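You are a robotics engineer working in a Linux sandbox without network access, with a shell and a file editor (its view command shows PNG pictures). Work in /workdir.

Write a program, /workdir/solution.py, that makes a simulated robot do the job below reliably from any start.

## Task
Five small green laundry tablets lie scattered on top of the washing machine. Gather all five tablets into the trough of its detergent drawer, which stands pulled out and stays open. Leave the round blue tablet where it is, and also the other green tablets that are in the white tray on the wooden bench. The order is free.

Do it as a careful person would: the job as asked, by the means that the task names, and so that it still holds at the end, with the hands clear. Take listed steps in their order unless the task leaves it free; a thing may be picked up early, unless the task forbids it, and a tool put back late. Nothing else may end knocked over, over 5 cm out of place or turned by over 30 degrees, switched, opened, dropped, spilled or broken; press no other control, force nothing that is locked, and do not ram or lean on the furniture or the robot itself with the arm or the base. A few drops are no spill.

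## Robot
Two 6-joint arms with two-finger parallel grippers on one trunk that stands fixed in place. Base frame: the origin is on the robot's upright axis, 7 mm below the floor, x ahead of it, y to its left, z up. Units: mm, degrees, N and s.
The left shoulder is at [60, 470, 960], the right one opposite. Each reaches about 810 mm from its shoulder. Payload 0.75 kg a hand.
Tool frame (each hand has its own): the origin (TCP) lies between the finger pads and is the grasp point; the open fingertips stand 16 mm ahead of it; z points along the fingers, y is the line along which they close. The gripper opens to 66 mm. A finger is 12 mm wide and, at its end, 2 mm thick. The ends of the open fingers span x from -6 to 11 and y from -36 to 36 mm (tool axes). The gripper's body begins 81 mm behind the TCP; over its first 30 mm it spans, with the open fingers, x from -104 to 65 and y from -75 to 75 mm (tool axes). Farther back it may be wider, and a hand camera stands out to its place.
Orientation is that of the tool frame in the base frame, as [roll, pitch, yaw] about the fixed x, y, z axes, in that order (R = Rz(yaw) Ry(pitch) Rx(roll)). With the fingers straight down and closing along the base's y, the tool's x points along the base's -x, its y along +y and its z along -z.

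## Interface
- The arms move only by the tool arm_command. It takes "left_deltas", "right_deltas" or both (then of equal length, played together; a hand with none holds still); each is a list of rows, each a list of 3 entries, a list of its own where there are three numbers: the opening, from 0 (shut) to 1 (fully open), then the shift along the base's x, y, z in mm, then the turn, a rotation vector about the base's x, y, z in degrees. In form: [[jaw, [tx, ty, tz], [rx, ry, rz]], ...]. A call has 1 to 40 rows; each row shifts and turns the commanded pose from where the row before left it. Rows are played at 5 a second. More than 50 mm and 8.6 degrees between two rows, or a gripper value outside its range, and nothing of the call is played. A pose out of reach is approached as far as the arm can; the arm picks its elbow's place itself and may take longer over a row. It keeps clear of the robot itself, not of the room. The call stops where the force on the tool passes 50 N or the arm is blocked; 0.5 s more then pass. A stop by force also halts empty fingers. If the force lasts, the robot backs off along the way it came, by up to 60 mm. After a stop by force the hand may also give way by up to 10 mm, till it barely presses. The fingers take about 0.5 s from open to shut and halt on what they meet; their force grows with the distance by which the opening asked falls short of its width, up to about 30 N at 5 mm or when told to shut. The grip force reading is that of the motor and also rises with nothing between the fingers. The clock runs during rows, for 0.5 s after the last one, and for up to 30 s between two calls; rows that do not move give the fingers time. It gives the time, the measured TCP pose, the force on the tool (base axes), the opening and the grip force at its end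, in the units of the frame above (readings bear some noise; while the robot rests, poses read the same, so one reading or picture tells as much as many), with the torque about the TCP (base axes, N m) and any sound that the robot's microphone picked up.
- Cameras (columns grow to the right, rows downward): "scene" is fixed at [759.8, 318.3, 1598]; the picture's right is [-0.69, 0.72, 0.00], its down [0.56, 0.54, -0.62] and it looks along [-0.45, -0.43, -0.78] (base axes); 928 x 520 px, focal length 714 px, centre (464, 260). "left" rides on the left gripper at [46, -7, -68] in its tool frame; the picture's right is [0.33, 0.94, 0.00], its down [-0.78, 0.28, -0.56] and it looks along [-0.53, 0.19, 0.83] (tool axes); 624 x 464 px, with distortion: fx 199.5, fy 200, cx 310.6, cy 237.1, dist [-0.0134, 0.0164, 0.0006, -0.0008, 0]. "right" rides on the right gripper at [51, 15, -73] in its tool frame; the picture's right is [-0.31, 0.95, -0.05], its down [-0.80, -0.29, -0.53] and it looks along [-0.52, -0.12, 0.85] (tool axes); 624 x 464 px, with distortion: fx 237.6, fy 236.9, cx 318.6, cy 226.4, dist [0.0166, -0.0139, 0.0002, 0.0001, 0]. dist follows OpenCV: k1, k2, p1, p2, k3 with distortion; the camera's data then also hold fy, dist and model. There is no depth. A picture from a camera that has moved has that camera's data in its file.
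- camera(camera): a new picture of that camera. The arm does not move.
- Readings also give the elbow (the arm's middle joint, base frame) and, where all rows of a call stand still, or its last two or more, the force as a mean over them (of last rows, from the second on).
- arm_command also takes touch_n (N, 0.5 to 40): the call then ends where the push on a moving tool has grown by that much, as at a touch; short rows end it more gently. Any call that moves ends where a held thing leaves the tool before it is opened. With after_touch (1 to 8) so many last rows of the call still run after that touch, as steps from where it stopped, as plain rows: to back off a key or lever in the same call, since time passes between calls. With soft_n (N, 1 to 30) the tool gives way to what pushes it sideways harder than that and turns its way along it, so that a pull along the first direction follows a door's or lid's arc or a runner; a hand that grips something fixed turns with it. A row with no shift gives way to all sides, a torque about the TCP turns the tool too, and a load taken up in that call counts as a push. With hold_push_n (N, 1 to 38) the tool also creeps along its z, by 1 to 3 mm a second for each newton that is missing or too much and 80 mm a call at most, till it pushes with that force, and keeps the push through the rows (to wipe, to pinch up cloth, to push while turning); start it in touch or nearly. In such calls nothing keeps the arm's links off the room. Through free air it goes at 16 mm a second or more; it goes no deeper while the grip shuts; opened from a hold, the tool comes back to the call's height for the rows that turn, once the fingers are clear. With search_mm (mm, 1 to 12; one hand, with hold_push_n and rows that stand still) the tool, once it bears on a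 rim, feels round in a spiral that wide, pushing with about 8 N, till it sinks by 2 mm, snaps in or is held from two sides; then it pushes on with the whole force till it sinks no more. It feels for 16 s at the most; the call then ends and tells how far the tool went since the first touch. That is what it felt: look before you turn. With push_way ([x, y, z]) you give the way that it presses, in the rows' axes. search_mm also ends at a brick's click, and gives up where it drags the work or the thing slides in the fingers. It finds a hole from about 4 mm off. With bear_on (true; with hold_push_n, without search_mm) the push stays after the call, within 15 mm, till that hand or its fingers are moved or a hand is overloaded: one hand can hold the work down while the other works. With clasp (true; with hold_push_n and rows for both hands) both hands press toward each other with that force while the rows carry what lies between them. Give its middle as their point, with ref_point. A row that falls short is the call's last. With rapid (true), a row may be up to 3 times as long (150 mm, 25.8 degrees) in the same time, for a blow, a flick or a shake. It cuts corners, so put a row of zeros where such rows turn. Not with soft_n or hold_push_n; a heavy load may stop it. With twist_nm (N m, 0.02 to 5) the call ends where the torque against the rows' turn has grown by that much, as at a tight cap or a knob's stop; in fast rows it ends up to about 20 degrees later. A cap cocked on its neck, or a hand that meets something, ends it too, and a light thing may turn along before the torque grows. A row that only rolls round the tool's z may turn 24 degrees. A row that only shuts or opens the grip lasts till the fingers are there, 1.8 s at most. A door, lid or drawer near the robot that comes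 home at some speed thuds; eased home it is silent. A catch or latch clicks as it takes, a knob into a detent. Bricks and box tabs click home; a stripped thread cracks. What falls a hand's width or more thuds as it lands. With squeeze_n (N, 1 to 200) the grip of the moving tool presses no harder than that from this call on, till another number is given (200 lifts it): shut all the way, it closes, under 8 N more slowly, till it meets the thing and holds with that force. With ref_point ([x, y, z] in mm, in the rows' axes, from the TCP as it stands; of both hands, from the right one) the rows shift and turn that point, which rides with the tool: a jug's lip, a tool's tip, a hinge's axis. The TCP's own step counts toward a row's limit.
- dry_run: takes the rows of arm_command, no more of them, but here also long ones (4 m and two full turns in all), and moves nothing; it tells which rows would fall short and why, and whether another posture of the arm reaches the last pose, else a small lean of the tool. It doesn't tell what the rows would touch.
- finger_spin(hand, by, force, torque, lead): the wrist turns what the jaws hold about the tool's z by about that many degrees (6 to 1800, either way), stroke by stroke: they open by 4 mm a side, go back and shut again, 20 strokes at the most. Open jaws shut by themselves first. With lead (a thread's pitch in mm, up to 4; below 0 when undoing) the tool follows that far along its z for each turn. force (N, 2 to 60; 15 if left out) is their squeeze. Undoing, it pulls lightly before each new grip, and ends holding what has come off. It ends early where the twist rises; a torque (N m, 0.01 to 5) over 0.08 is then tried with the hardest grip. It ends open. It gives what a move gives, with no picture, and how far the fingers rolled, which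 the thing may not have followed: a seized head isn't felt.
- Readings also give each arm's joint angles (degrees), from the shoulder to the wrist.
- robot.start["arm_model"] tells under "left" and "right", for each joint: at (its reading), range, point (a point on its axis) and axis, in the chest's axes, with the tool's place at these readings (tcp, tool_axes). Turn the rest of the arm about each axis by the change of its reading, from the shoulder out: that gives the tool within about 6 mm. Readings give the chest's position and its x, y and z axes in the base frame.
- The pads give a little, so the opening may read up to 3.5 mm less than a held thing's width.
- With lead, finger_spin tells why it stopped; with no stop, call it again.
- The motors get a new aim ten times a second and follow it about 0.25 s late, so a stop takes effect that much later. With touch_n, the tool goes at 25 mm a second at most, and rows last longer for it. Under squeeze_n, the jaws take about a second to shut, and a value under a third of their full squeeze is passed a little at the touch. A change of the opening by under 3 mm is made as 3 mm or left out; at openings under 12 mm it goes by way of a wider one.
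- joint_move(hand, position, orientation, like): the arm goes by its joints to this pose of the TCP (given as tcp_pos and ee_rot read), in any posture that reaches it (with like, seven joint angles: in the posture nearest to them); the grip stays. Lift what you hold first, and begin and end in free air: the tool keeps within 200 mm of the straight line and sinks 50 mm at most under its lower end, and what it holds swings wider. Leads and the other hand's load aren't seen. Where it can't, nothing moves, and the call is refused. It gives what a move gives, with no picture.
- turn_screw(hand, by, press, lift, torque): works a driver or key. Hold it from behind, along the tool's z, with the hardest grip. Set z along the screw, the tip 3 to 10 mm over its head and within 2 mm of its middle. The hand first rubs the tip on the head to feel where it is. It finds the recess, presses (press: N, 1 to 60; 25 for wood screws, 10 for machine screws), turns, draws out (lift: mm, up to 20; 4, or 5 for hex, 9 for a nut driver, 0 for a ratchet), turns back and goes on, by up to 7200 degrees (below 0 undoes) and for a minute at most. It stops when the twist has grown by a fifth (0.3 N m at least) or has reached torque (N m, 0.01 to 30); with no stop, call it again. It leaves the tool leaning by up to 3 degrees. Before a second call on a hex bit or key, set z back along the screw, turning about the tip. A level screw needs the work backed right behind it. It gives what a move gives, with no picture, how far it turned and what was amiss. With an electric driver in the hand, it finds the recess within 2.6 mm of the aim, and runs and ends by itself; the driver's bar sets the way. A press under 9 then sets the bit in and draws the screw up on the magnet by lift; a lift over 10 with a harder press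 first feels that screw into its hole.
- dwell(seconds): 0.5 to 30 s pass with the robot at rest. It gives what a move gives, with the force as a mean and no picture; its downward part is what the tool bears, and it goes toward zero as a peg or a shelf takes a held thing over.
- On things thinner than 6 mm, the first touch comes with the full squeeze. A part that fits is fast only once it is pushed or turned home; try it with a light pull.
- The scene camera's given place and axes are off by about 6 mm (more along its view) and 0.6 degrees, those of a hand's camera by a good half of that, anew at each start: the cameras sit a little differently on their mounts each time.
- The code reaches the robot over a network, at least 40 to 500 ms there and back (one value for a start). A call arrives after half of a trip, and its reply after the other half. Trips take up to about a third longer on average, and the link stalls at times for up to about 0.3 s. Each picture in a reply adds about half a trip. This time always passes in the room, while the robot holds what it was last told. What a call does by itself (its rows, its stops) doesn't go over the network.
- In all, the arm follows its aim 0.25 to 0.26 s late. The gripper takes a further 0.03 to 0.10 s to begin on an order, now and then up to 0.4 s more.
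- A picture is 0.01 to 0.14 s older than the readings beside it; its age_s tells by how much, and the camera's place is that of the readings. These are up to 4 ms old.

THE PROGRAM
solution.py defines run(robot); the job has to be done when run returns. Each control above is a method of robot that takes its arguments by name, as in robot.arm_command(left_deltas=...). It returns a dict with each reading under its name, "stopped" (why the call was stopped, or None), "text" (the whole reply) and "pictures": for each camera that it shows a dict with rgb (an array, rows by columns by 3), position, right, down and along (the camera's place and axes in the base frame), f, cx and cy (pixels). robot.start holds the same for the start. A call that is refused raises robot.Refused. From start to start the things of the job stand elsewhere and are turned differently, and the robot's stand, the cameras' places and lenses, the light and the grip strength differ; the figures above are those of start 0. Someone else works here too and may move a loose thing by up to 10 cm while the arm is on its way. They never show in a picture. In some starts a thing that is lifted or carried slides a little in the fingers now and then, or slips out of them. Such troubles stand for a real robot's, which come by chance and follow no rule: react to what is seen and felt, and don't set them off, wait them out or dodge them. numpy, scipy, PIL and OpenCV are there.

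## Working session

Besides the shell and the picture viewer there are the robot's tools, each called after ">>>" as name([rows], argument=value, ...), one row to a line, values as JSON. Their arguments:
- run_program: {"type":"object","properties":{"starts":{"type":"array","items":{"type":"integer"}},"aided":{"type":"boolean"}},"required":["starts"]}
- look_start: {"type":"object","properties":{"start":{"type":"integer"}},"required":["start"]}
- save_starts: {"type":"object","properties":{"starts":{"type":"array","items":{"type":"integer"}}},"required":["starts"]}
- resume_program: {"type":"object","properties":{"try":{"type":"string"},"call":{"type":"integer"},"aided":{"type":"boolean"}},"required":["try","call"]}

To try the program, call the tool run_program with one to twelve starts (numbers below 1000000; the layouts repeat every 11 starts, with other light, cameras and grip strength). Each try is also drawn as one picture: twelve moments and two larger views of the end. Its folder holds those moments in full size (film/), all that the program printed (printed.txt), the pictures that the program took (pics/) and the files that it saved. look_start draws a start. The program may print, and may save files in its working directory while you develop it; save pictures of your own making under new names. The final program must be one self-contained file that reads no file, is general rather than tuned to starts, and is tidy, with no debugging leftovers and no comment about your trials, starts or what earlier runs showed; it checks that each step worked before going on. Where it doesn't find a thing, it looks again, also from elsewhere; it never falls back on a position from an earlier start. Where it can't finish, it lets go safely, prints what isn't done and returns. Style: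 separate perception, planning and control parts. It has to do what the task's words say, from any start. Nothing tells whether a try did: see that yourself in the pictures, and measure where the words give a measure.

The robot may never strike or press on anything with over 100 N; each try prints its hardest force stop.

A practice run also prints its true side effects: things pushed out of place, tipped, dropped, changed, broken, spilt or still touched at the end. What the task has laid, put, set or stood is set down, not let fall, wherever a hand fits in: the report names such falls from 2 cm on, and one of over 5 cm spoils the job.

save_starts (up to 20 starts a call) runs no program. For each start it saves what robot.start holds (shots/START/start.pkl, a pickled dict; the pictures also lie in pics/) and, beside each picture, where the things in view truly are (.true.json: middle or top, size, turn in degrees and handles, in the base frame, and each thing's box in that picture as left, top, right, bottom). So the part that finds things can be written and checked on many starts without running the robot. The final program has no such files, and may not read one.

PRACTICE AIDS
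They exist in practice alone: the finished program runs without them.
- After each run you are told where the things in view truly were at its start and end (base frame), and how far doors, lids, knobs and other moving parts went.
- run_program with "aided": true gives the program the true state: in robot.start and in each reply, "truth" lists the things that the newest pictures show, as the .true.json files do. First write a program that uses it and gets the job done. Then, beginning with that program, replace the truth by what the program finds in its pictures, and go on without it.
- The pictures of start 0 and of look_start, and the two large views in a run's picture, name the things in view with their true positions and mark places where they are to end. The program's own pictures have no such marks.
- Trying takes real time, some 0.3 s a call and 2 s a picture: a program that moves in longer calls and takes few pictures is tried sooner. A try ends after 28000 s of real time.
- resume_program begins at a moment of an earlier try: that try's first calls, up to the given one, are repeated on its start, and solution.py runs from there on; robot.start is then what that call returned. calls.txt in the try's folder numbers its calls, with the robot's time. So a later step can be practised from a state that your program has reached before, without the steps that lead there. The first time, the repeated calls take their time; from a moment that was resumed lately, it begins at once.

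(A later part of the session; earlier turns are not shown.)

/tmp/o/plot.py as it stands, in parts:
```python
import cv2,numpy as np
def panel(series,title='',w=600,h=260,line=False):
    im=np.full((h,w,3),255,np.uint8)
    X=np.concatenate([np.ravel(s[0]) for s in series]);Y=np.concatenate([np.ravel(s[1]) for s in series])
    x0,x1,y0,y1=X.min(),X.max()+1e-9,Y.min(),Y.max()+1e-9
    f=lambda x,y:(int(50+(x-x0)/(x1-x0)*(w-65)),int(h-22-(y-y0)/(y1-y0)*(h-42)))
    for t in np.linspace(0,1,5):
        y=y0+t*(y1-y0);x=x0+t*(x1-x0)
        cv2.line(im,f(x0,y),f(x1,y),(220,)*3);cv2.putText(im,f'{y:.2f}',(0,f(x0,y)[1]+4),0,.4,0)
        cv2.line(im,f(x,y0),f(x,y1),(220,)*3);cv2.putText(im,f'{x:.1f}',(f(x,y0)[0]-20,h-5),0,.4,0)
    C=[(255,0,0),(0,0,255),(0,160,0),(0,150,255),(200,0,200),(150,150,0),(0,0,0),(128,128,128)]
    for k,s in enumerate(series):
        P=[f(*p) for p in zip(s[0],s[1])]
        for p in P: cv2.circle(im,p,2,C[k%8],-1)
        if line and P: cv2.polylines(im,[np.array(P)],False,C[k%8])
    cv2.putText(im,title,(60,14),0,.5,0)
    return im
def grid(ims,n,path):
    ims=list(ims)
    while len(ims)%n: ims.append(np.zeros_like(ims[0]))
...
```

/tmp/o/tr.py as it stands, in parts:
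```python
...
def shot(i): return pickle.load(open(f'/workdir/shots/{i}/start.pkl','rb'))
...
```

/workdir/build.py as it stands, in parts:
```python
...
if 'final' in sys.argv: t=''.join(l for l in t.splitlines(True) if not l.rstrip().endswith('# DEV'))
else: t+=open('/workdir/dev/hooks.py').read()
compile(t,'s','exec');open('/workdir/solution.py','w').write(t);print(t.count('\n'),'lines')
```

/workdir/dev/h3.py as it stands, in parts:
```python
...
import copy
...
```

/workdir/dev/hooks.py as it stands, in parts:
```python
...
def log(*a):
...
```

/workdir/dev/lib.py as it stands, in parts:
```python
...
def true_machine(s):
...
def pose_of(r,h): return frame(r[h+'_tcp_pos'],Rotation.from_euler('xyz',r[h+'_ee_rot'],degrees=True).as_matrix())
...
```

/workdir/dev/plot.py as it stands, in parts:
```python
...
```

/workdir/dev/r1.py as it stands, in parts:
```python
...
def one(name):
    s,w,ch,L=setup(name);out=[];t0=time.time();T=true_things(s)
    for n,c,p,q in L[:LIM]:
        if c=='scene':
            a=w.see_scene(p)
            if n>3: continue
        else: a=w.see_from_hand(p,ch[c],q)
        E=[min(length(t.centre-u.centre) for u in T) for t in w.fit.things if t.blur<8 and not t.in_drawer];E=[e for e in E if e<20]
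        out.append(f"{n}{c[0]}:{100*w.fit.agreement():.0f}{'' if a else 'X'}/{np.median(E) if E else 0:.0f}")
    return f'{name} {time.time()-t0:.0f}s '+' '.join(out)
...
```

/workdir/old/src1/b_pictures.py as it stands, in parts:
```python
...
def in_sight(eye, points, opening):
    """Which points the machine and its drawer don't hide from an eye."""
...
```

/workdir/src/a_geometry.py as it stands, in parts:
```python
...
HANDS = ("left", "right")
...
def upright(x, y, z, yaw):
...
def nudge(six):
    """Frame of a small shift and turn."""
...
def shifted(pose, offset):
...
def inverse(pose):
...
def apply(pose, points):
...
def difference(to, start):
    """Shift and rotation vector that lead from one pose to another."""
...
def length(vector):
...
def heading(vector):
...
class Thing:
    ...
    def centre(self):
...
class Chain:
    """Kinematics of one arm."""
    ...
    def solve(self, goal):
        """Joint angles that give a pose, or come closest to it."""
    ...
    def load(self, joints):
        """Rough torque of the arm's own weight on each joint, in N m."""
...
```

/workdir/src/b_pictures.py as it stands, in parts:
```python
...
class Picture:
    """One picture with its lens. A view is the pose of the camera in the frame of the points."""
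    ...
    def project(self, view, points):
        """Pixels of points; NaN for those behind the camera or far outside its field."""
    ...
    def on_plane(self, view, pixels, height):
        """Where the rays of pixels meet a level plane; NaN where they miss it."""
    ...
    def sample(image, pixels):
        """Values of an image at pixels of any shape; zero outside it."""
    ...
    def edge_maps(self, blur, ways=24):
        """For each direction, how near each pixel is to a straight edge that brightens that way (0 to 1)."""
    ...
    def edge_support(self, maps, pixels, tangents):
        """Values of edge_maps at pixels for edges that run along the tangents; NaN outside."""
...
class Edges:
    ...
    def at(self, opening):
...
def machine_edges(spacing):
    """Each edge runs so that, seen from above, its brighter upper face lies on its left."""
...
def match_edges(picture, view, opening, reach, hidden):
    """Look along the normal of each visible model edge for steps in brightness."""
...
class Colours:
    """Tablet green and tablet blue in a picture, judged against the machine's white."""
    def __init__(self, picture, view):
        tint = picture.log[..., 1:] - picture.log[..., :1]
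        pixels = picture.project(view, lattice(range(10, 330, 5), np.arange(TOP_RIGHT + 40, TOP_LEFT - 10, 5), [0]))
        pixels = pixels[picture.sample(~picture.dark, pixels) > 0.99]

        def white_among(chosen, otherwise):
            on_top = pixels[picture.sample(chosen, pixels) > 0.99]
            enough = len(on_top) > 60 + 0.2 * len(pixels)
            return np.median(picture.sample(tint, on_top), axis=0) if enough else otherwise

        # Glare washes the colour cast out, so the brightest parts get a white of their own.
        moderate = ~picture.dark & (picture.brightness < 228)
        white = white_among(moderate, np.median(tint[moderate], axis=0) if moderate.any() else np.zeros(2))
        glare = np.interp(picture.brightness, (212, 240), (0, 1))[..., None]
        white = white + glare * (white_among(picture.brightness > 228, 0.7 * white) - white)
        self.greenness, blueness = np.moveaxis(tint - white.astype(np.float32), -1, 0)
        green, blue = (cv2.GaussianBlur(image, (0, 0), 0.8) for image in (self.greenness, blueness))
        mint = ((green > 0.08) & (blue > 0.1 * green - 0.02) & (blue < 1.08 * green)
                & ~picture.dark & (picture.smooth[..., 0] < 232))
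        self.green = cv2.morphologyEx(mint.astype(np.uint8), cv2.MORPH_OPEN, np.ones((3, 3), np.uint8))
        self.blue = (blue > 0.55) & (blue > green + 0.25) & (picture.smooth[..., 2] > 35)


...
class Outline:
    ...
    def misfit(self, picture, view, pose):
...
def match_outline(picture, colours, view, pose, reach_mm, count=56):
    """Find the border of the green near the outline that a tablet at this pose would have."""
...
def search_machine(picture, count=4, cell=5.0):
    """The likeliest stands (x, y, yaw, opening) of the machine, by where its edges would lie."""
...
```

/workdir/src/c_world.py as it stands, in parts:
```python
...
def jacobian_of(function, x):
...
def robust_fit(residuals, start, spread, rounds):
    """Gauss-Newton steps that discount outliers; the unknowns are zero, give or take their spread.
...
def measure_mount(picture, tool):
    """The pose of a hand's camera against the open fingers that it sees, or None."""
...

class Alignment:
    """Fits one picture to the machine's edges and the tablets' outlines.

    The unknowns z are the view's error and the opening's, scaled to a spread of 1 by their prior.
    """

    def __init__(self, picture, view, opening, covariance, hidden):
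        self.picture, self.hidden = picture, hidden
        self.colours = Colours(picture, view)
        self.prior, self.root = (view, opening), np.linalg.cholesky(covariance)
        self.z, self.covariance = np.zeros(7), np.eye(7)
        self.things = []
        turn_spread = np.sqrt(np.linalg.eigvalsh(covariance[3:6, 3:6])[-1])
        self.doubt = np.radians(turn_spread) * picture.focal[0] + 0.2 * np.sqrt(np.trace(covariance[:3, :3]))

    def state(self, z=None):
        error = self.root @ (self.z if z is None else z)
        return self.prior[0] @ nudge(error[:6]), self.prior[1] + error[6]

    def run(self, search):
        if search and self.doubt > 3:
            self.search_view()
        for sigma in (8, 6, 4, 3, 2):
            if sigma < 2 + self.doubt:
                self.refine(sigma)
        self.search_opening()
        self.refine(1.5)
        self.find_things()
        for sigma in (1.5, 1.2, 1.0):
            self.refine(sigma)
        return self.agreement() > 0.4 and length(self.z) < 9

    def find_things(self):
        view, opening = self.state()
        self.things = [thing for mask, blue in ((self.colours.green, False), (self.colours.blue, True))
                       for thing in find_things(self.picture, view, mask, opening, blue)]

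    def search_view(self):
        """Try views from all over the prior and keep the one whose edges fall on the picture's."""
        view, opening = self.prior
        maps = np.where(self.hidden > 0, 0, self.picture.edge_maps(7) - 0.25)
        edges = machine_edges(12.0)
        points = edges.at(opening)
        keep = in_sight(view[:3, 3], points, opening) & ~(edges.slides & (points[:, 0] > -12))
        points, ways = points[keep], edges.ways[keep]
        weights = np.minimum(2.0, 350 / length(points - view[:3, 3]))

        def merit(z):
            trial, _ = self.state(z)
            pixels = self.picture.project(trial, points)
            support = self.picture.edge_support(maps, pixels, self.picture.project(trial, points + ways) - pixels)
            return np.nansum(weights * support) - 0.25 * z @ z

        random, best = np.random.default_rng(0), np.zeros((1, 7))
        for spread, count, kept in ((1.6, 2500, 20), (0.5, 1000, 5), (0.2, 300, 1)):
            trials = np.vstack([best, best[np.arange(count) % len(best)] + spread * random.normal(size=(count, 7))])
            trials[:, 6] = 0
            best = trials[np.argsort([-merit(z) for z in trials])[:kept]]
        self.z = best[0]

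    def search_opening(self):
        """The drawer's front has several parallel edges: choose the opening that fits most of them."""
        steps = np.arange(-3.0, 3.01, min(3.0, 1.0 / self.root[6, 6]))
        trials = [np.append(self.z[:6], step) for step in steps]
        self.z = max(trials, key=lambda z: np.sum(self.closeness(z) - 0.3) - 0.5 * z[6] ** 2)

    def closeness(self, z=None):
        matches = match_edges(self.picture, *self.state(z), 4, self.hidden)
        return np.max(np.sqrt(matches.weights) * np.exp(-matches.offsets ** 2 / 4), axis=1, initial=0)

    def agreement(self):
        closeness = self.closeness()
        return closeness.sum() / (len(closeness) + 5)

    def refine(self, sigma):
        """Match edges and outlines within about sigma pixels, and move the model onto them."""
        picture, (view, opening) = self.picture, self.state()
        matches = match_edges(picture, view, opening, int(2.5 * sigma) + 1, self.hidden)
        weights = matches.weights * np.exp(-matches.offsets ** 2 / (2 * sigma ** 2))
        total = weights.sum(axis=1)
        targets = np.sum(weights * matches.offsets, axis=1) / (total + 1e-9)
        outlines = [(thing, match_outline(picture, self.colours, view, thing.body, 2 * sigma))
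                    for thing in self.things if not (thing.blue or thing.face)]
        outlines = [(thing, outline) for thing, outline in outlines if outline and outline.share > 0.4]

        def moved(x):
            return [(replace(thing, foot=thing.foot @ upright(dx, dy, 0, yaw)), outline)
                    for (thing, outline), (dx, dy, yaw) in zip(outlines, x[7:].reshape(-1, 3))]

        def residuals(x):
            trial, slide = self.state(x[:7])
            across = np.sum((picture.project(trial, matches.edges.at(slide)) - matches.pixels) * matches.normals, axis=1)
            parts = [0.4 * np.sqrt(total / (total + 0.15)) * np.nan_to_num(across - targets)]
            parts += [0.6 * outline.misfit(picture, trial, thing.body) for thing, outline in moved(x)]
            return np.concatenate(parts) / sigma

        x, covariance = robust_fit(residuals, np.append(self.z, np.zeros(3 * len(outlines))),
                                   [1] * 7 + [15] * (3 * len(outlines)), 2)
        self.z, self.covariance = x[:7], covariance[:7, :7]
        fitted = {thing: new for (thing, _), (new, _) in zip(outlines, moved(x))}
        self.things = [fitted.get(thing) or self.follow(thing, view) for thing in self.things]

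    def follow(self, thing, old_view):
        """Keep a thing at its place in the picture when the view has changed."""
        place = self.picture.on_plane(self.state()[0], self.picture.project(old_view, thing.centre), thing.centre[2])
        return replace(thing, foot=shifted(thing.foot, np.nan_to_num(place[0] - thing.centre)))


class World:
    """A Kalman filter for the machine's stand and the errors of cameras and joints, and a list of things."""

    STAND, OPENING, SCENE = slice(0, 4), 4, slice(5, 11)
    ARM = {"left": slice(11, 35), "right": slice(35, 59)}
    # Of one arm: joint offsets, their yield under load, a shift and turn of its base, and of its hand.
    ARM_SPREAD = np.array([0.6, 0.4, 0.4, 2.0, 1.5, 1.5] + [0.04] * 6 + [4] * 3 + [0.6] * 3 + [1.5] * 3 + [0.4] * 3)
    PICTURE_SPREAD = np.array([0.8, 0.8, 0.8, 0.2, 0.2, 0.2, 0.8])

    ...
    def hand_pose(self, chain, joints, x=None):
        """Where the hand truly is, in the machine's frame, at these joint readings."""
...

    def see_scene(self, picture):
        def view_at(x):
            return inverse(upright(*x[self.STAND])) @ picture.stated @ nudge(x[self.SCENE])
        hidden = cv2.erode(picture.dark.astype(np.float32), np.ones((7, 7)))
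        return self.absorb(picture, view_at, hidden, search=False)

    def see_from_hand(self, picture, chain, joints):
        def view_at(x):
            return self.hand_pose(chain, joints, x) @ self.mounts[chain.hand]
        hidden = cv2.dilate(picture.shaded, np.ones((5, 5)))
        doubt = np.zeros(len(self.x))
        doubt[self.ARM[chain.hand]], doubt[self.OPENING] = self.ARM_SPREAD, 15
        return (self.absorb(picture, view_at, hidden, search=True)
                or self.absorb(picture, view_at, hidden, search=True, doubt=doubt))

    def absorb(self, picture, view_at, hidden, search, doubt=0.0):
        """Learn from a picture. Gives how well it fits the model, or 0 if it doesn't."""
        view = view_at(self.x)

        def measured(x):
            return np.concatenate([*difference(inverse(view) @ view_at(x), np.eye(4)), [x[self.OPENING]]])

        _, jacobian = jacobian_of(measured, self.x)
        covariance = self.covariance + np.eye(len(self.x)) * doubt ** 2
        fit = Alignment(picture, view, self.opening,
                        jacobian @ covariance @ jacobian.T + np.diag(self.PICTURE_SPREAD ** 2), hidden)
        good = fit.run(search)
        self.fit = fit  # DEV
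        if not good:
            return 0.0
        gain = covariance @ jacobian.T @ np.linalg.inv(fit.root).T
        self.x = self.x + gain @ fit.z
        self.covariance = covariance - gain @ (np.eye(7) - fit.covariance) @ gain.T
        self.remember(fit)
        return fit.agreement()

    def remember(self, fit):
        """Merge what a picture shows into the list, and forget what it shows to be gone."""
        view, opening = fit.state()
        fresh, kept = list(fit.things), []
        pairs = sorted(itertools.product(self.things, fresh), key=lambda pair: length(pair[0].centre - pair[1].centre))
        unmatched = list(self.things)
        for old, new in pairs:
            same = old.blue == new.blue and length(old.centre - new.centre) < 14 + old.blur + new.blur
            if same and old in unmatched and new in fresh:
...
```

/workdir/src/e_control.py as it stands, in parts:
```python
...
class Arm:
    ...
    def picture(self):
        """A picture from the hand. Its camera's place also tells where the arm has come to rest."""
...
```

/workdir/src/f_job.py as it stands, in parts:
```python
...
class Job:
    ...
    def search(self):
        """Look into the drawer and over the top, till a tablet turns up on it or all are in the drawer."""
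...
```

View /tmp/p.png

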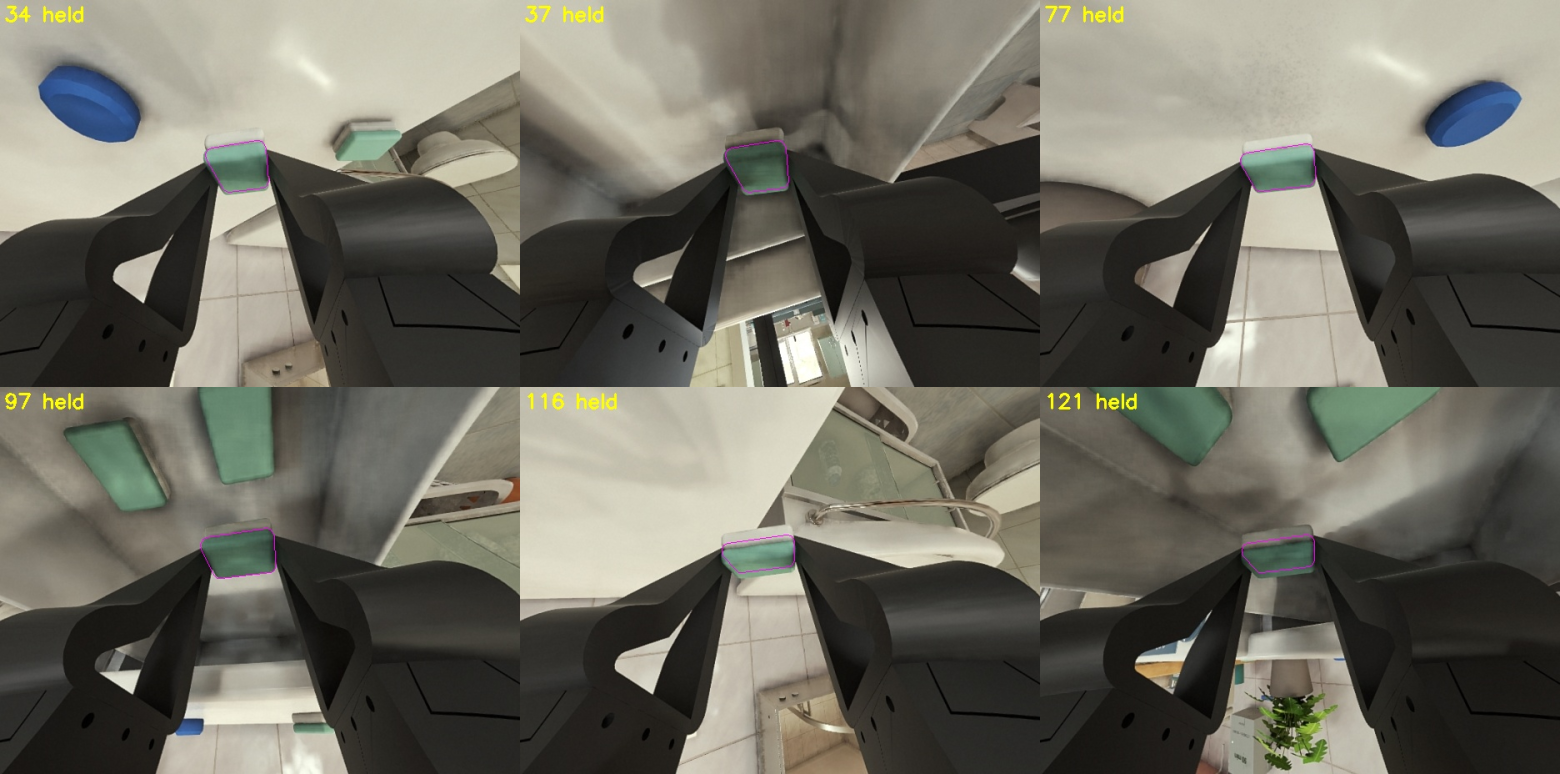

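```bash
cd /workdir && cp -r src /tmp/src_v1 && python - <<'E'
import re
def sub(f,a,b):
    t=open(f).read();assert t.count(a)==1,(f,a,t.count(a));open(f,'w').write(t.replace(a,b))
B='src/b_pictures.py';C='src/c_world.py'
sub(B,'''        white = white_among(moderate, np.median(tint[moderate], axis=0) if moderate.any() else np.zeros(2))
''','''        room = np.median(tint[moderate], axis=0) if moderate.any() else np.zeros(2)
        white = white_among(moderate, white_among(picture.brightness < 241, room))
''')
sub(B,'blue < 1.08 * green','blue < 1.2 * green')
t=open(C).read();i=t.index('class Alignment:');j=t.index('class World:')
t=t[:i]+'''class Alignment:
    """Fits one picture to the machine's edges and the tablets' outlines.

    The unknowns z are the view's error and the opening's, scaled to a spread of 1 by their prior.
    Tablets whose places are known already serve as landmarks that tell parallel edges apart.
    """

    LINE_ERROR, LANDMARK_ERROR = 0.7, 2.5

    def __init__(self, picture, view, opening, covariance, hidden, known):
        self.picture, self.hidden = picture, hidden
        self.colours = Colours(picture, view)
        self.prior, self.root = (view, opening), np.linalg.cholesky(covariance)
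        self.z, self.covariance = np.zeros(7), np.eye(7)
        self.landmarks = [thing.centre for thing in known if thing.blur < 8 and not thing.in_drawer]
        self.things = []
        turn_spread = np.sqrt(np.linalg.eigvalsh(covariance[3:6, 3:6])[-1])
        self.doubt = np.radians(turn_spread) * picture.focal[0] + 0.2 * np.sqrt(np.trace(covariance[:3, :3]))

    def state(self, z=None):
        error = self.root @ (self.z if z is None else z)
        return self.prior[0] @ nudge(error[:6]), self.prior[1] + error[6]

    def run(self, search):
        starts = self.search_views() if search and self.doubt > 3 else [self.z]
        self.z = starts[0]
        if self.landmarks:
            self.find_things()
        self.move_to(max(map(self.descend, starts), key=lambda pair: pair[0])[1])
        self.find_things()
        for sigma in (1.5, 1.2, 1.0):
            self.refine(sigma)

    def descend(self, z):
        """Fit from one start, coarse to fine. Gives the merit of the result, and the result."""
        self.move_to(z)
        for sigma in (8, 6, 4, 3, 2):
            if sigma < 2 + self.doubt:
                self.refine(sigma)
        self.search_opening()
        self.refine(1.5)
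        strays = np.array([length(thing.centre - self.landmark(thing)) for thing in self.things]) / self.LANDMARK_ERROR
        merit = np.sum(self.closeness() - 0.3) + np.nansum(4 / (1 + strays ** 2 / 4)) - 0.5 * self.z @ self.z
        return merit, self.z

    def find_things(self):
        view, opening = self.state()
        self.things = [thing for mask, blue in ((self.colours.green, False), (self.colours.blue, True))
                       for thing in find_things(self.picture, view, mask, opening, blue)]

    def landmark(self, thing):
        """The known place that a thing in the picture corresponds to, or NaN."""
        near = [place for place in self.landmarks if length(place - thing.centre) < 20 + self.doubt]
        return min(near, key=lambda place: length(place - thing.centre), default=np.full(3, np.nan))

    def move_to(self, z, fitted=()):
        """Change the view. Things that aren't among the fitted ones keep their place in the picture."""
        old_view, view, fitted = self.state()[0], self.state(z)[0], dict(fitted)

        def follow(thing):
            place = self.picture.on_plane(view, self.picture.project(old_view, thing.centre), thing.centre[2])[0]
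            return replace(thing, foot=shifted(thing.foot, np.nan_to_num(place - thing.centre)))

        self.z, self.things = z, [fitted.get(thing) or follow(thing) for thing in self.things]

    def search_views(self, count=6):
        """Try views from all over the prior and keep those whose edges and landmarks fall on the picture's."""
        view, opening = self.prior
        maps = np.where(self.hidden > 0, 0, self.picture.edge_maps(7) - 0.25)
        coloured = cv2.GaussianBlur(np.float32(self.colours.green | self.colours.blue), (0, 0), 4)
        edges = machine_edges(12.0)
        points = edges.at(opening)
        keep = in_sight(view[:3, 3], points, opening) & ~(edges.slides & (points[:, 0] > -12))
        points, ways, landmarks = points[keep], edges.ways[keep], np.reshape(self.landmarks, (-1, 3))
        weights = np.minimum(2.0, 350 / length(points - view[:3, 3]))
        random = np.random.default_rng(0)

        def merit(z):
            trial, _ = self.state(z)
            pixels = self.picture.project(trial, points)
            support = self.picture.edge_support(maps, pixels, self.picture.project(trial, points + ways) - pixels)
            hits = self.picture.sample(coloured, self.picture.project(trial, landmarks))
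            return np.nansum(weights * support) + 3 * hits.sum() - 0.25 * z @ z

        def around(z, spread, number):
            trials = z + spread * random.normal(size=(number, 7)) * (np.arange(7) < 6)
            return sorted([z, *trials], key=merit, reverse=True)

        rough = sorted((around(z, 0.5, 60)[0] for z in around(self.z, 1.6, 2500)[:20]), key=merit, reverse=True)
        return [around(z, 0.25, 100)[0] for z in rough[:count]]

    def search_opening(self):
        """The drawer's front has several parallel edges: choose the opening that fits most of them."""
        steps = np.arange(-3.0, 3.01, min(3.0, 1.0 / self.root[6, 6]))
        trials = [np.append(self.z[:6], step) for step in steps]
        self.z = max(trials, key=lambda z: np.sum(self.closeness(z) - 0.3) - 0.5 * z[6] ** 2)

    def closeness(self, z=None):
        """For each point of the edges in view, how well the picture bears it out (0 to 1)."""
        matches = match_edges(self.picture, *self.state(z), 4, self.hidden)
        return np.max(np.sqrt(matches.weights) * np.exp(-matches.offsets ** 2 / 4), axis=1, initial=0)

    def agreement(self, presumed):
        """The mean closeness; with few edges in view it tends to the presumed value."""
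        closeness = self.closeness()
        return (closeness.sum() + 25 * presumed) / (len(closeness) + 25) if length(self.z) < 9 else 0.0

    def refine(self, sigma):
        """Match edges and outlines within about sigma pixels, and move the model onto them."""
        picture, (view, opening) = self.picture, self.state()
        matches = match_edges(picture, view, opening, int(2.5 * sigma) + 1, self.hidden)
        edges = matches.edges
        weights = matches.weights * np.exp(-matches.offsets ** 2 / (2 * sigma ** 2))
        total = weights.sum(axis=1)
        targets = np.sum(weights * matches.offsets, axis=1) / (total + 1e-9)
        trust = (0.4 / sigma) ** 2 * total / (total + 0.15)
        # The points of one rounded edge err together, the more so the nearer it is.
        shared = self.LINE_ERROR * picture.focal[0] / length(edges.at(opening) - view[:3, 3])
        trust /= 1 + np.bincount(edges.lines, trust)[edges.lines] * shared ** 2
        outlines = {thing: match_outline(picture, self.colours, view, thing.body, 2 * min(sigma, 2))
                    for thing in self.things if not (thing.blue or thing.face)}
        outlines = {thing: outline for thing, outline in outlines.items() if outline and outline.share > 0.4}
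        landmarks = [self.landmark(thing) for thing in outlines]

        def moved(x):
            return [replace(thing, foot=thing.foot @ upright(dx, dy, 0, yaw))
                    for thing, (dx, dy, yaw) in zip(outlines, x[7:].reshape(-1, 3))]

        def residuals(x):
            trial, slide = self.state(x[:7])
            across = np.sum((picture.project(trial, edges.at(slide)) - matches.pixels) * matches.normals, axis=1)
            parts = [np.sqrt(trust) * (across - targets)]
            for thing, outline, landmark in zip(moved(x), outlines.values(), landmarks):
                parts.append(0.5 / min(sigma, 2) * outline.misfit(picture, trial, thing.body))
                parts.append((thing.centre - landmark)[:2] / self.LANDMARK_ERROR)
            return np.nan_to_num(np.concatenate(parts))

        x, covariance = robust_fit(residuals, np.append(self.z, np.zeros(3 * len(outlines))),
                                   [1] * 7 + [15] * (3 * len(outlines)), 2)
        self.covariance = covariance[:7, :7]
        self.move_to(x[:7], zip(outlines, moved(x)))


'''+t[j:]
i=t.index('    def see_scene(self');j=t.index('    def remember(self')
t=t[:i]+'''    def see_scene(self, picture):
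        def view_at(x):
            return inverse(upright(*x[self.STAND])) @ picture.stated @ nudge(x[self.SCENE])
        hidden = cv2.erode(picture.dark.astype(np.float32), np.ones((7, 7)))
        return self.absorb(picture, view_at, hidden, search=False)

    def see_from_hand(self, picture, chain, joints):
        def view_at(x):
            return self.hand_pose(chain, joints, x) @ self.mounts[chain.hand]
        hidden = cv2.dilate(picture.shaded, np.ones((5, 5)))
        doubt = np.zeros(len(self.x))
        doubt[self.ARM[chain.hand]], doubt[self.OPENING] = self.ARM_SPREAD, 15
        return (self.absorb(picture, view_at, hidden, search=True)
                or self.absorb(picture, view_at, hidden, search=True, doubt=doubt))

    def absorb(self, picture, view_at, hidden, search, doubt=0.0):
        """Learn from a picture. Gives how well it fits the model, or 0 if it doesn't.

        With doubt, what was learnt before may be overturned, but only by a picture with many edges.
        """
        view = view_at(self.x)

        def measured(x):
            return np.concatenate([*difference(inverse(view) @ view_at(x), np.eye(4)), [x[self.OPENING]]])

        _, jacobian = jacobian_of(measured, self.x)
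        covariance = self.covariance + np.eye(len(self.x)) * doubt ** 2
        expected = jacobian @ covariance @ jacobian.T + np.diag(self.PICTURE_SPREAD ** 2)
        fit = Alignment(picture, view, self.opening, expected, hidden, self.things)
        fit.run(search)
        self.fit = fit  # DEV
        agreement = fit.agreement(presumed=-0.3 if np.any(doubt) else 0.65)
        if agreement < 0.4:
            return 0.0
        gain = covariance @ jacobian.T @ np.linalg.inv(fit.root).T
        self.x = self.x + gain @ fit.z
        self.covariance = covariance - gain @ (np.eye(7) - fit.covariance) @ gain.T
        self.remember(fit)
        return agreement

'''+t[j:]
open(C,'w').write(t)
for f in ('dev/r1.py','dev/s2.py','dev/hooks.py'):
    t=open(f).read();open(f,'w').write(t.replace('agreement()','agreement(.65)'))
E
cd dev && OMP_NUM_THREADS=1 python r1.py 99
```

```text
009_start0 30s 3s:83/1 5l:78/1 7l:74/0 9l:80/0 12l:82/1 17l:82/1 27l:68/1 30l:77/1 33l:71/2 44l:70/0 47l:78/0 50l:61/1 61l:77/0 66r:84/1 68r:73/1 70r:79/1 72r:85/1 78r:85/1 88r:73/1 93l:85/2 98l:79/0 109l:78/0 112l:79/0 114l:79/0 117l:80/0 119l:80/0 124r:78/3 127r:77/3 141r:83/0 146l:79/1 149l:80/0 159l:76/0 162l:80/0 164l:80/0 167l:78/0 169l:78/0 172l:73/0
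010_start2 34s 3s:82/1 5l:60/1 7l:61/0 9l:68/1 12l:76/1 15l:80/1 28l:71/0 33r:67/1 35r:57/2 37r:59/1 39r:55/1 42r:58/2 52r:68/0 57l:71/0 60l:77/0 71l:61/0 76r:72/1 79r:74/1 89r:70/0 94l:73/0 97l:78/0 107l:59/0 112r:76/1 117r:77/1 127r:72/0 132l:68/0 135l:54/0 145l:75/0 150r:64/2 153r:69/2 163r:74/0 168l:73/1 171l:77/0 181l:68/0 184l:65/0
010_start3 22s 3s:83/3 5l:56/2 7l:71/2 9l:59/1 12l:85/1 17l:81/1 28l:60/0 31l:74/1 35l:74/2 49l:62/0 52l:80/2 55l:75/2 65l:58/0 70r:77/2 72r:64/3 74r:82/2 76r:78/2 79r:74/2 89r:73/3 94l:61/0 97l:51/0 108l:57/0 113r:81/3 119r:77/4 131r:75/0 136l:61/0 139l:54/0 149l:60/0 152l:53/0
010_start5 23s 3s:67/0 5l:75/0 7l:77/1 9l:73/1 14r:71/1 16r:67/0 18r:70/1 20r:75/2 23r:77/1 35r:69/1 40l:75/0 47l:73/0 57l:74/0 60l:74/0 62l:84/0 65l:83/1 76l:78/0 79l:74/0 83r:80/2 86r:80/2 96r:67/0 101l:80/0 105l:78/0 116l:69/0 121r:85/0 124r:78/1 134r:67/0 137r:78/1 142r:75/1 156r:67/0 161l:79/0 163l:72/0 169l:58/0 179l:76/0 182l:73/0 184l:77/0 186l:71/0 188l:73/0 190l:85/0 194r:75/0 196r:84/3 198r:83/0 200r:79/2
010_start6 17s 3s:80/2 5r:67/1 7r:67/0 9r:68/1 12r:83/2 15r:78/1 25r:67/0 28r:82/1 33r:78/1 44r:67/0 47r:81/1 50r:64/1 63r:75/0 66r:75/0 69r:72/0 81r:72/0 84r:80/1 87r:68/1 90r:80/1 93r:80/1 96r:67/1 107r:70/0 110r:63/0
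010_start7 21s 3s:79/2 5r:74/2 7r:75/0 9r:69/2 14l:70/2 16l:67/2 18l:82/1 20l:49/2 22l:50/2 27r:75/1 31r:81/2 45r:82/0 49r:72/2 53r:73/2 67r:81/0 70r:79/2 74r:79/2 80r:80/0 83r:80/0 89r:76/0 105r:76/1 108r:81/1 113r:75/1 129r:69/0 132r:81/1 141r:77/1 158r:71/0 161r:71/0
010_start9 19s 3s:84/1 5l:68/0 7l:73/1 9l:63/1 12l:70/0 15l:70/1 26l:66/0 29l:84/1 32l:81/1 43l:67/0 48r:72/0 50r:69/2 52r:69/1 54r:82/1 57r:77/1 68r:61/0 73l:68/0 78l:80/0 89l:76/0 94r:82/4 97r:77/4 108r:83/0 113l:78/0 116l:76/0 129l:68/0 134r:77/2 137r:77/2 150r:58/0 155l:73/0 159l:74/0 169l:65/0 172l:64/0
```

```bash
cd /workdir/dev && export OMP_NUM_THREADS=1; python s2.py "range(60)" | cut -c1-150; python h3.py
```

```text
40 a0.76 z0.9 [-1  7 -4  1 -4] n5 [ 3  3 12] 
46 a0.86 z0.5 [-15  -4   1  -1   3] n5 [3 2 9] 
57 a0.86 z1.0 [5 9 0 0 1] n5 [2 1 3] 

0 single 2 1 0 1 2 1 2 1 2 4 1 2 5 1 6 3 2 1 3 4 1 3 5 2 2 2 2 3 4 2 1 3 4 2 3 2 2 2 2 6 4 [0.69, 0.72, 0.79] 
0 chain 2 1 1 1 1 1 1 1 0 0 0 0 1 0 1 1 1 1 1 1 1 1 1 2 2 2 1 3 2 1 2 1 2 1 2 2 2 2 1 2 2 [0.69, 0.72, 0.79]
8 single 1 1 0 0 0 0 1 2 1 1 1 1 1 1 1 4 6 1 2 8 1 1 1 1 3 2 2 1 1 1 0 1 1 0 0 0 1 1 2 1 1 [0.56, 0.69, 0.77] 
8 chain 1 0 0 1 1 1 0 1 1 0 0 0 1 1 1 1 1 1 1 1 0 1 2 1 1 1 2 0 1 0 1 0 0 1 0 0 1 1 1 1 0 [0.67, 0.7, 0.79]
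14 single 2 1 1 1 1 1 1 0 1 1 1 2 1 1 1 1 2 1 1 2 1 1 1 3 2 5 2 3 10 2 1 2 11 3 12 3 2 2 2 2 12 [0.62, 0.66, 0.77] 
14 chain 2 2 1 1 1 1 1 1 1 1 1 1 1 1 1 1 1 1 1 1 1 1 1 3 2 3 2 2 2 2 2 1 2 2 2 2 2 2 2 2 2 [0.64, 0.67, 0.77]
21 single 3 2 2 2 2 2 1 2 2 3 2 2 3 4 3 2 2 1 3 5 2 3 3 2 4 5 4 2 7 2 2 2 3 3 2 3 1 1 2 2 3 [0.59, 0.65, 0.8] 
21 chain 3 2 1 1 1 1 2 2 2 1 1 1 1 1 1 1 1 1 1 1 1 1 1 2 2 3 2 1 0 1 1 1 1 1 1 2 1 1 1 1 1 [0.56, 0.65, 0.8]
```

```bash
cd /workdir && python - <<'E'
import glob,re,numpy as np
np.set_printoptions(precision=1,suppress=True,linewidth=200)
G=[];D=[]
for f in glob.glob('runs/0[01][09]_start*/log.txt'):
    mode=None
    for l in open(f):
        w=l.split()
        if w[1]=='STOPPED': break
        if w[1] in('grasp','down'): mode=w[1];ok=False
        elif w[1]=='miss' and mode:
            v=np.array(re.search(r'\[(.*?)\]',l)[1].split(),float)
            if ok: (G if mode=='grasp' else D).append(v);mode=None
            ok=np.linalg.norm(v)<(3 if mode=='grasp' else 2.5)
for A in (G,D):
    A=np.array(A);print(len(A),'z',np.percentile(A[:,2],(0,5,50,95,100)),'xy',np.percentile(np.hypot(*A[:,:2].T),(50,90,100)))
E
```

```text
48 z [-3.1 -2.6  0.3  2.8  4.9] xy [0.9 1.6 1.9]
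46 z [-3.  -1.2  0.2  5.5 10.8] xy [0.9 1.6 3.9]
```

```bash
cd /workdir/dev && export OMP_NUM_THREADS=1; cat > s5.py <<'E'
from lib import *
from multiprocessing import Pool
cv2.setNumThreads(1)
def one(s):
    st=tr.shot(s);M,o=true_machine(s);out=f'{s}'
    mounts={h:measure_mount(Picture(st['pictures'][h]),pose_of(st,h)) for h in HANDS}
    for h in HANDS:
        p=Picture(st['pictures'][h]);ch=Chain(st,h);sc,stand=search_machine(p)[0]
        w=World(stand,mounts);a=w.see_from_hand(p,ch,ch.solve(pose_of(st,h)))
        out+=f" | {h} s{sc:.0f} a{a:.2f} {(w.x[:5]-np.r_[M[:3,3],heading(M[:3,0]),o]).round().astype(int)} n{len(w.things)}"
    return out
if __name__=='__main__': print('\n'.join(Pool(2).map(one,range(11))))
E
time python s5.py
```

```text
0 | left s41 a0.82 [-6 -9 -4 -1  0] n4 | right s24 a0.83 [-12   5  -2   2   1] n3
1 | left s11 a0.65 [  -3 -231   -4   61 -106] n0 | right s9 a0.61 [-127  428   -5   42 -106] n0
2 | left s39 a0.64 [-3  0 -2 -1  0] n1 | right s14 a0.67 [-20  11  -1   3   4] n3
3 | left s20 a0.54 [-76   0   1  -1 -68] n2 | right s8 a0.44 [-324 -152    2  -70 -104] n0
4 | left s8 a0.50 [-520  172   -4   27  -97] n0 | right s11 a0.76 [-7  2 -2  1 -2] n3
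5 | left s11 a0.65 [ 168 -354   -5   58  -69] n0 | right s9 a0.52 [-224 -317   -6  -67  -19] n0
6 | left s6 a0.00 [221 410  10  10   5] n0 | right s38 a0.70 [-2  2  2  1 -3] n4
7 | left s6 a0.00 [-436  289   -7   20  -70] n0 | right s38 a0.75 [ 1 -4 -2  0 -1] n5
8 | left s34 a0.77 [-5  5  0  5  0] n5 | right s10 a0.00 [-158 -349    3  -76   18] n0
9 | left s5 a0.56 [-95 -94  -2  57 -83] n0 | right s10 a0.59 [  1 -18  11   0 -43] n4
10 | left s40 a0.74 [-2 -7 -2 -3 -3] n1 | right s8 a0.60 [ 66 451   1  33 -92] n0
real	1m53.096s
user	3m32.744s
sys	0m1.025s
```

```bash
cd /workdir/dev && python - <<'E'
from lib import *
import collections
A=collections.defaultdict(list)
for s in range(60):
    M,o=true_machine(s)
    for c in ('scene','left','right'):
        for t in json.load(open(f'../shots/{s}/pics/000_{c}.true.json'))['things']:
            p=t.get('centre',t.get('top'))
            if p is not None: A[t['name']].append([*p,*apply(inverse(M),p),*(list(t.get('size',[]))+[0,0,0])[:3]])
for k,v in A.items():
    v=np.array(v);print(k[:30],len(v),v.min(0).astype(int),v.max(0).astype(int))
ims=[cv2.resize(cv2.imread(f'../shots/{s}/pics/000_scene.png'),(464,260),interpolation=cv2.INTER_AREA) for s in range(22,34)]
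grid(ims,3,'/tmp/p.png')
E
```

```text
laundry tablet 1245 [ 351 -732  862   29 -695    7   36   28   17] [700 207 921 285  71  50  36  28  17]
inside of the detergent drawer 177 [ 319 -267  755 -107    0  -99  140  130    0] [371 199 772 -45   0 -98 140 130   0]
detergent drawer 168 [ 315 -264  784 -111    0  -70    0    0    0] [367 199 800 -49   0 -70   0   0   0]
washing machine programme dial 180 [ 317 -458  795  -31 -182  -59    0    0    0] [ 432   24  811  -30 -181  -58    0    0    0]
cistern tablet 192 [ 550 -586  863  131 -560    8   40   40   18] [685 120 917 238  15  46  40  40  18]
sponge 132 [ 280 -732  913 -100 -686   53    0    0    0] [ 406 -463  925  -68 -594   54    0    0    0]
washing machine start button 156 [ 371 -497  787  -22 -456  -72    0    0    0] [ 453 -248  798  -22 -455  -72    0    0    0]
pod tray 72 [ 430 -686  915   54 -650   54  170  120   35] [ 544 -434  926   55 -649   55  170  120   35]
basin pop-up stopper 12 [705 606 776 354 624 -94   0   0   0] [705 606 776 354 624 -94   0   0   0]
dryer water tank 6 [ 407 -618  805   -2 -670  -57  206  368   98] [ 489 -459  809   -1 -669  -57  206  368   98]
```

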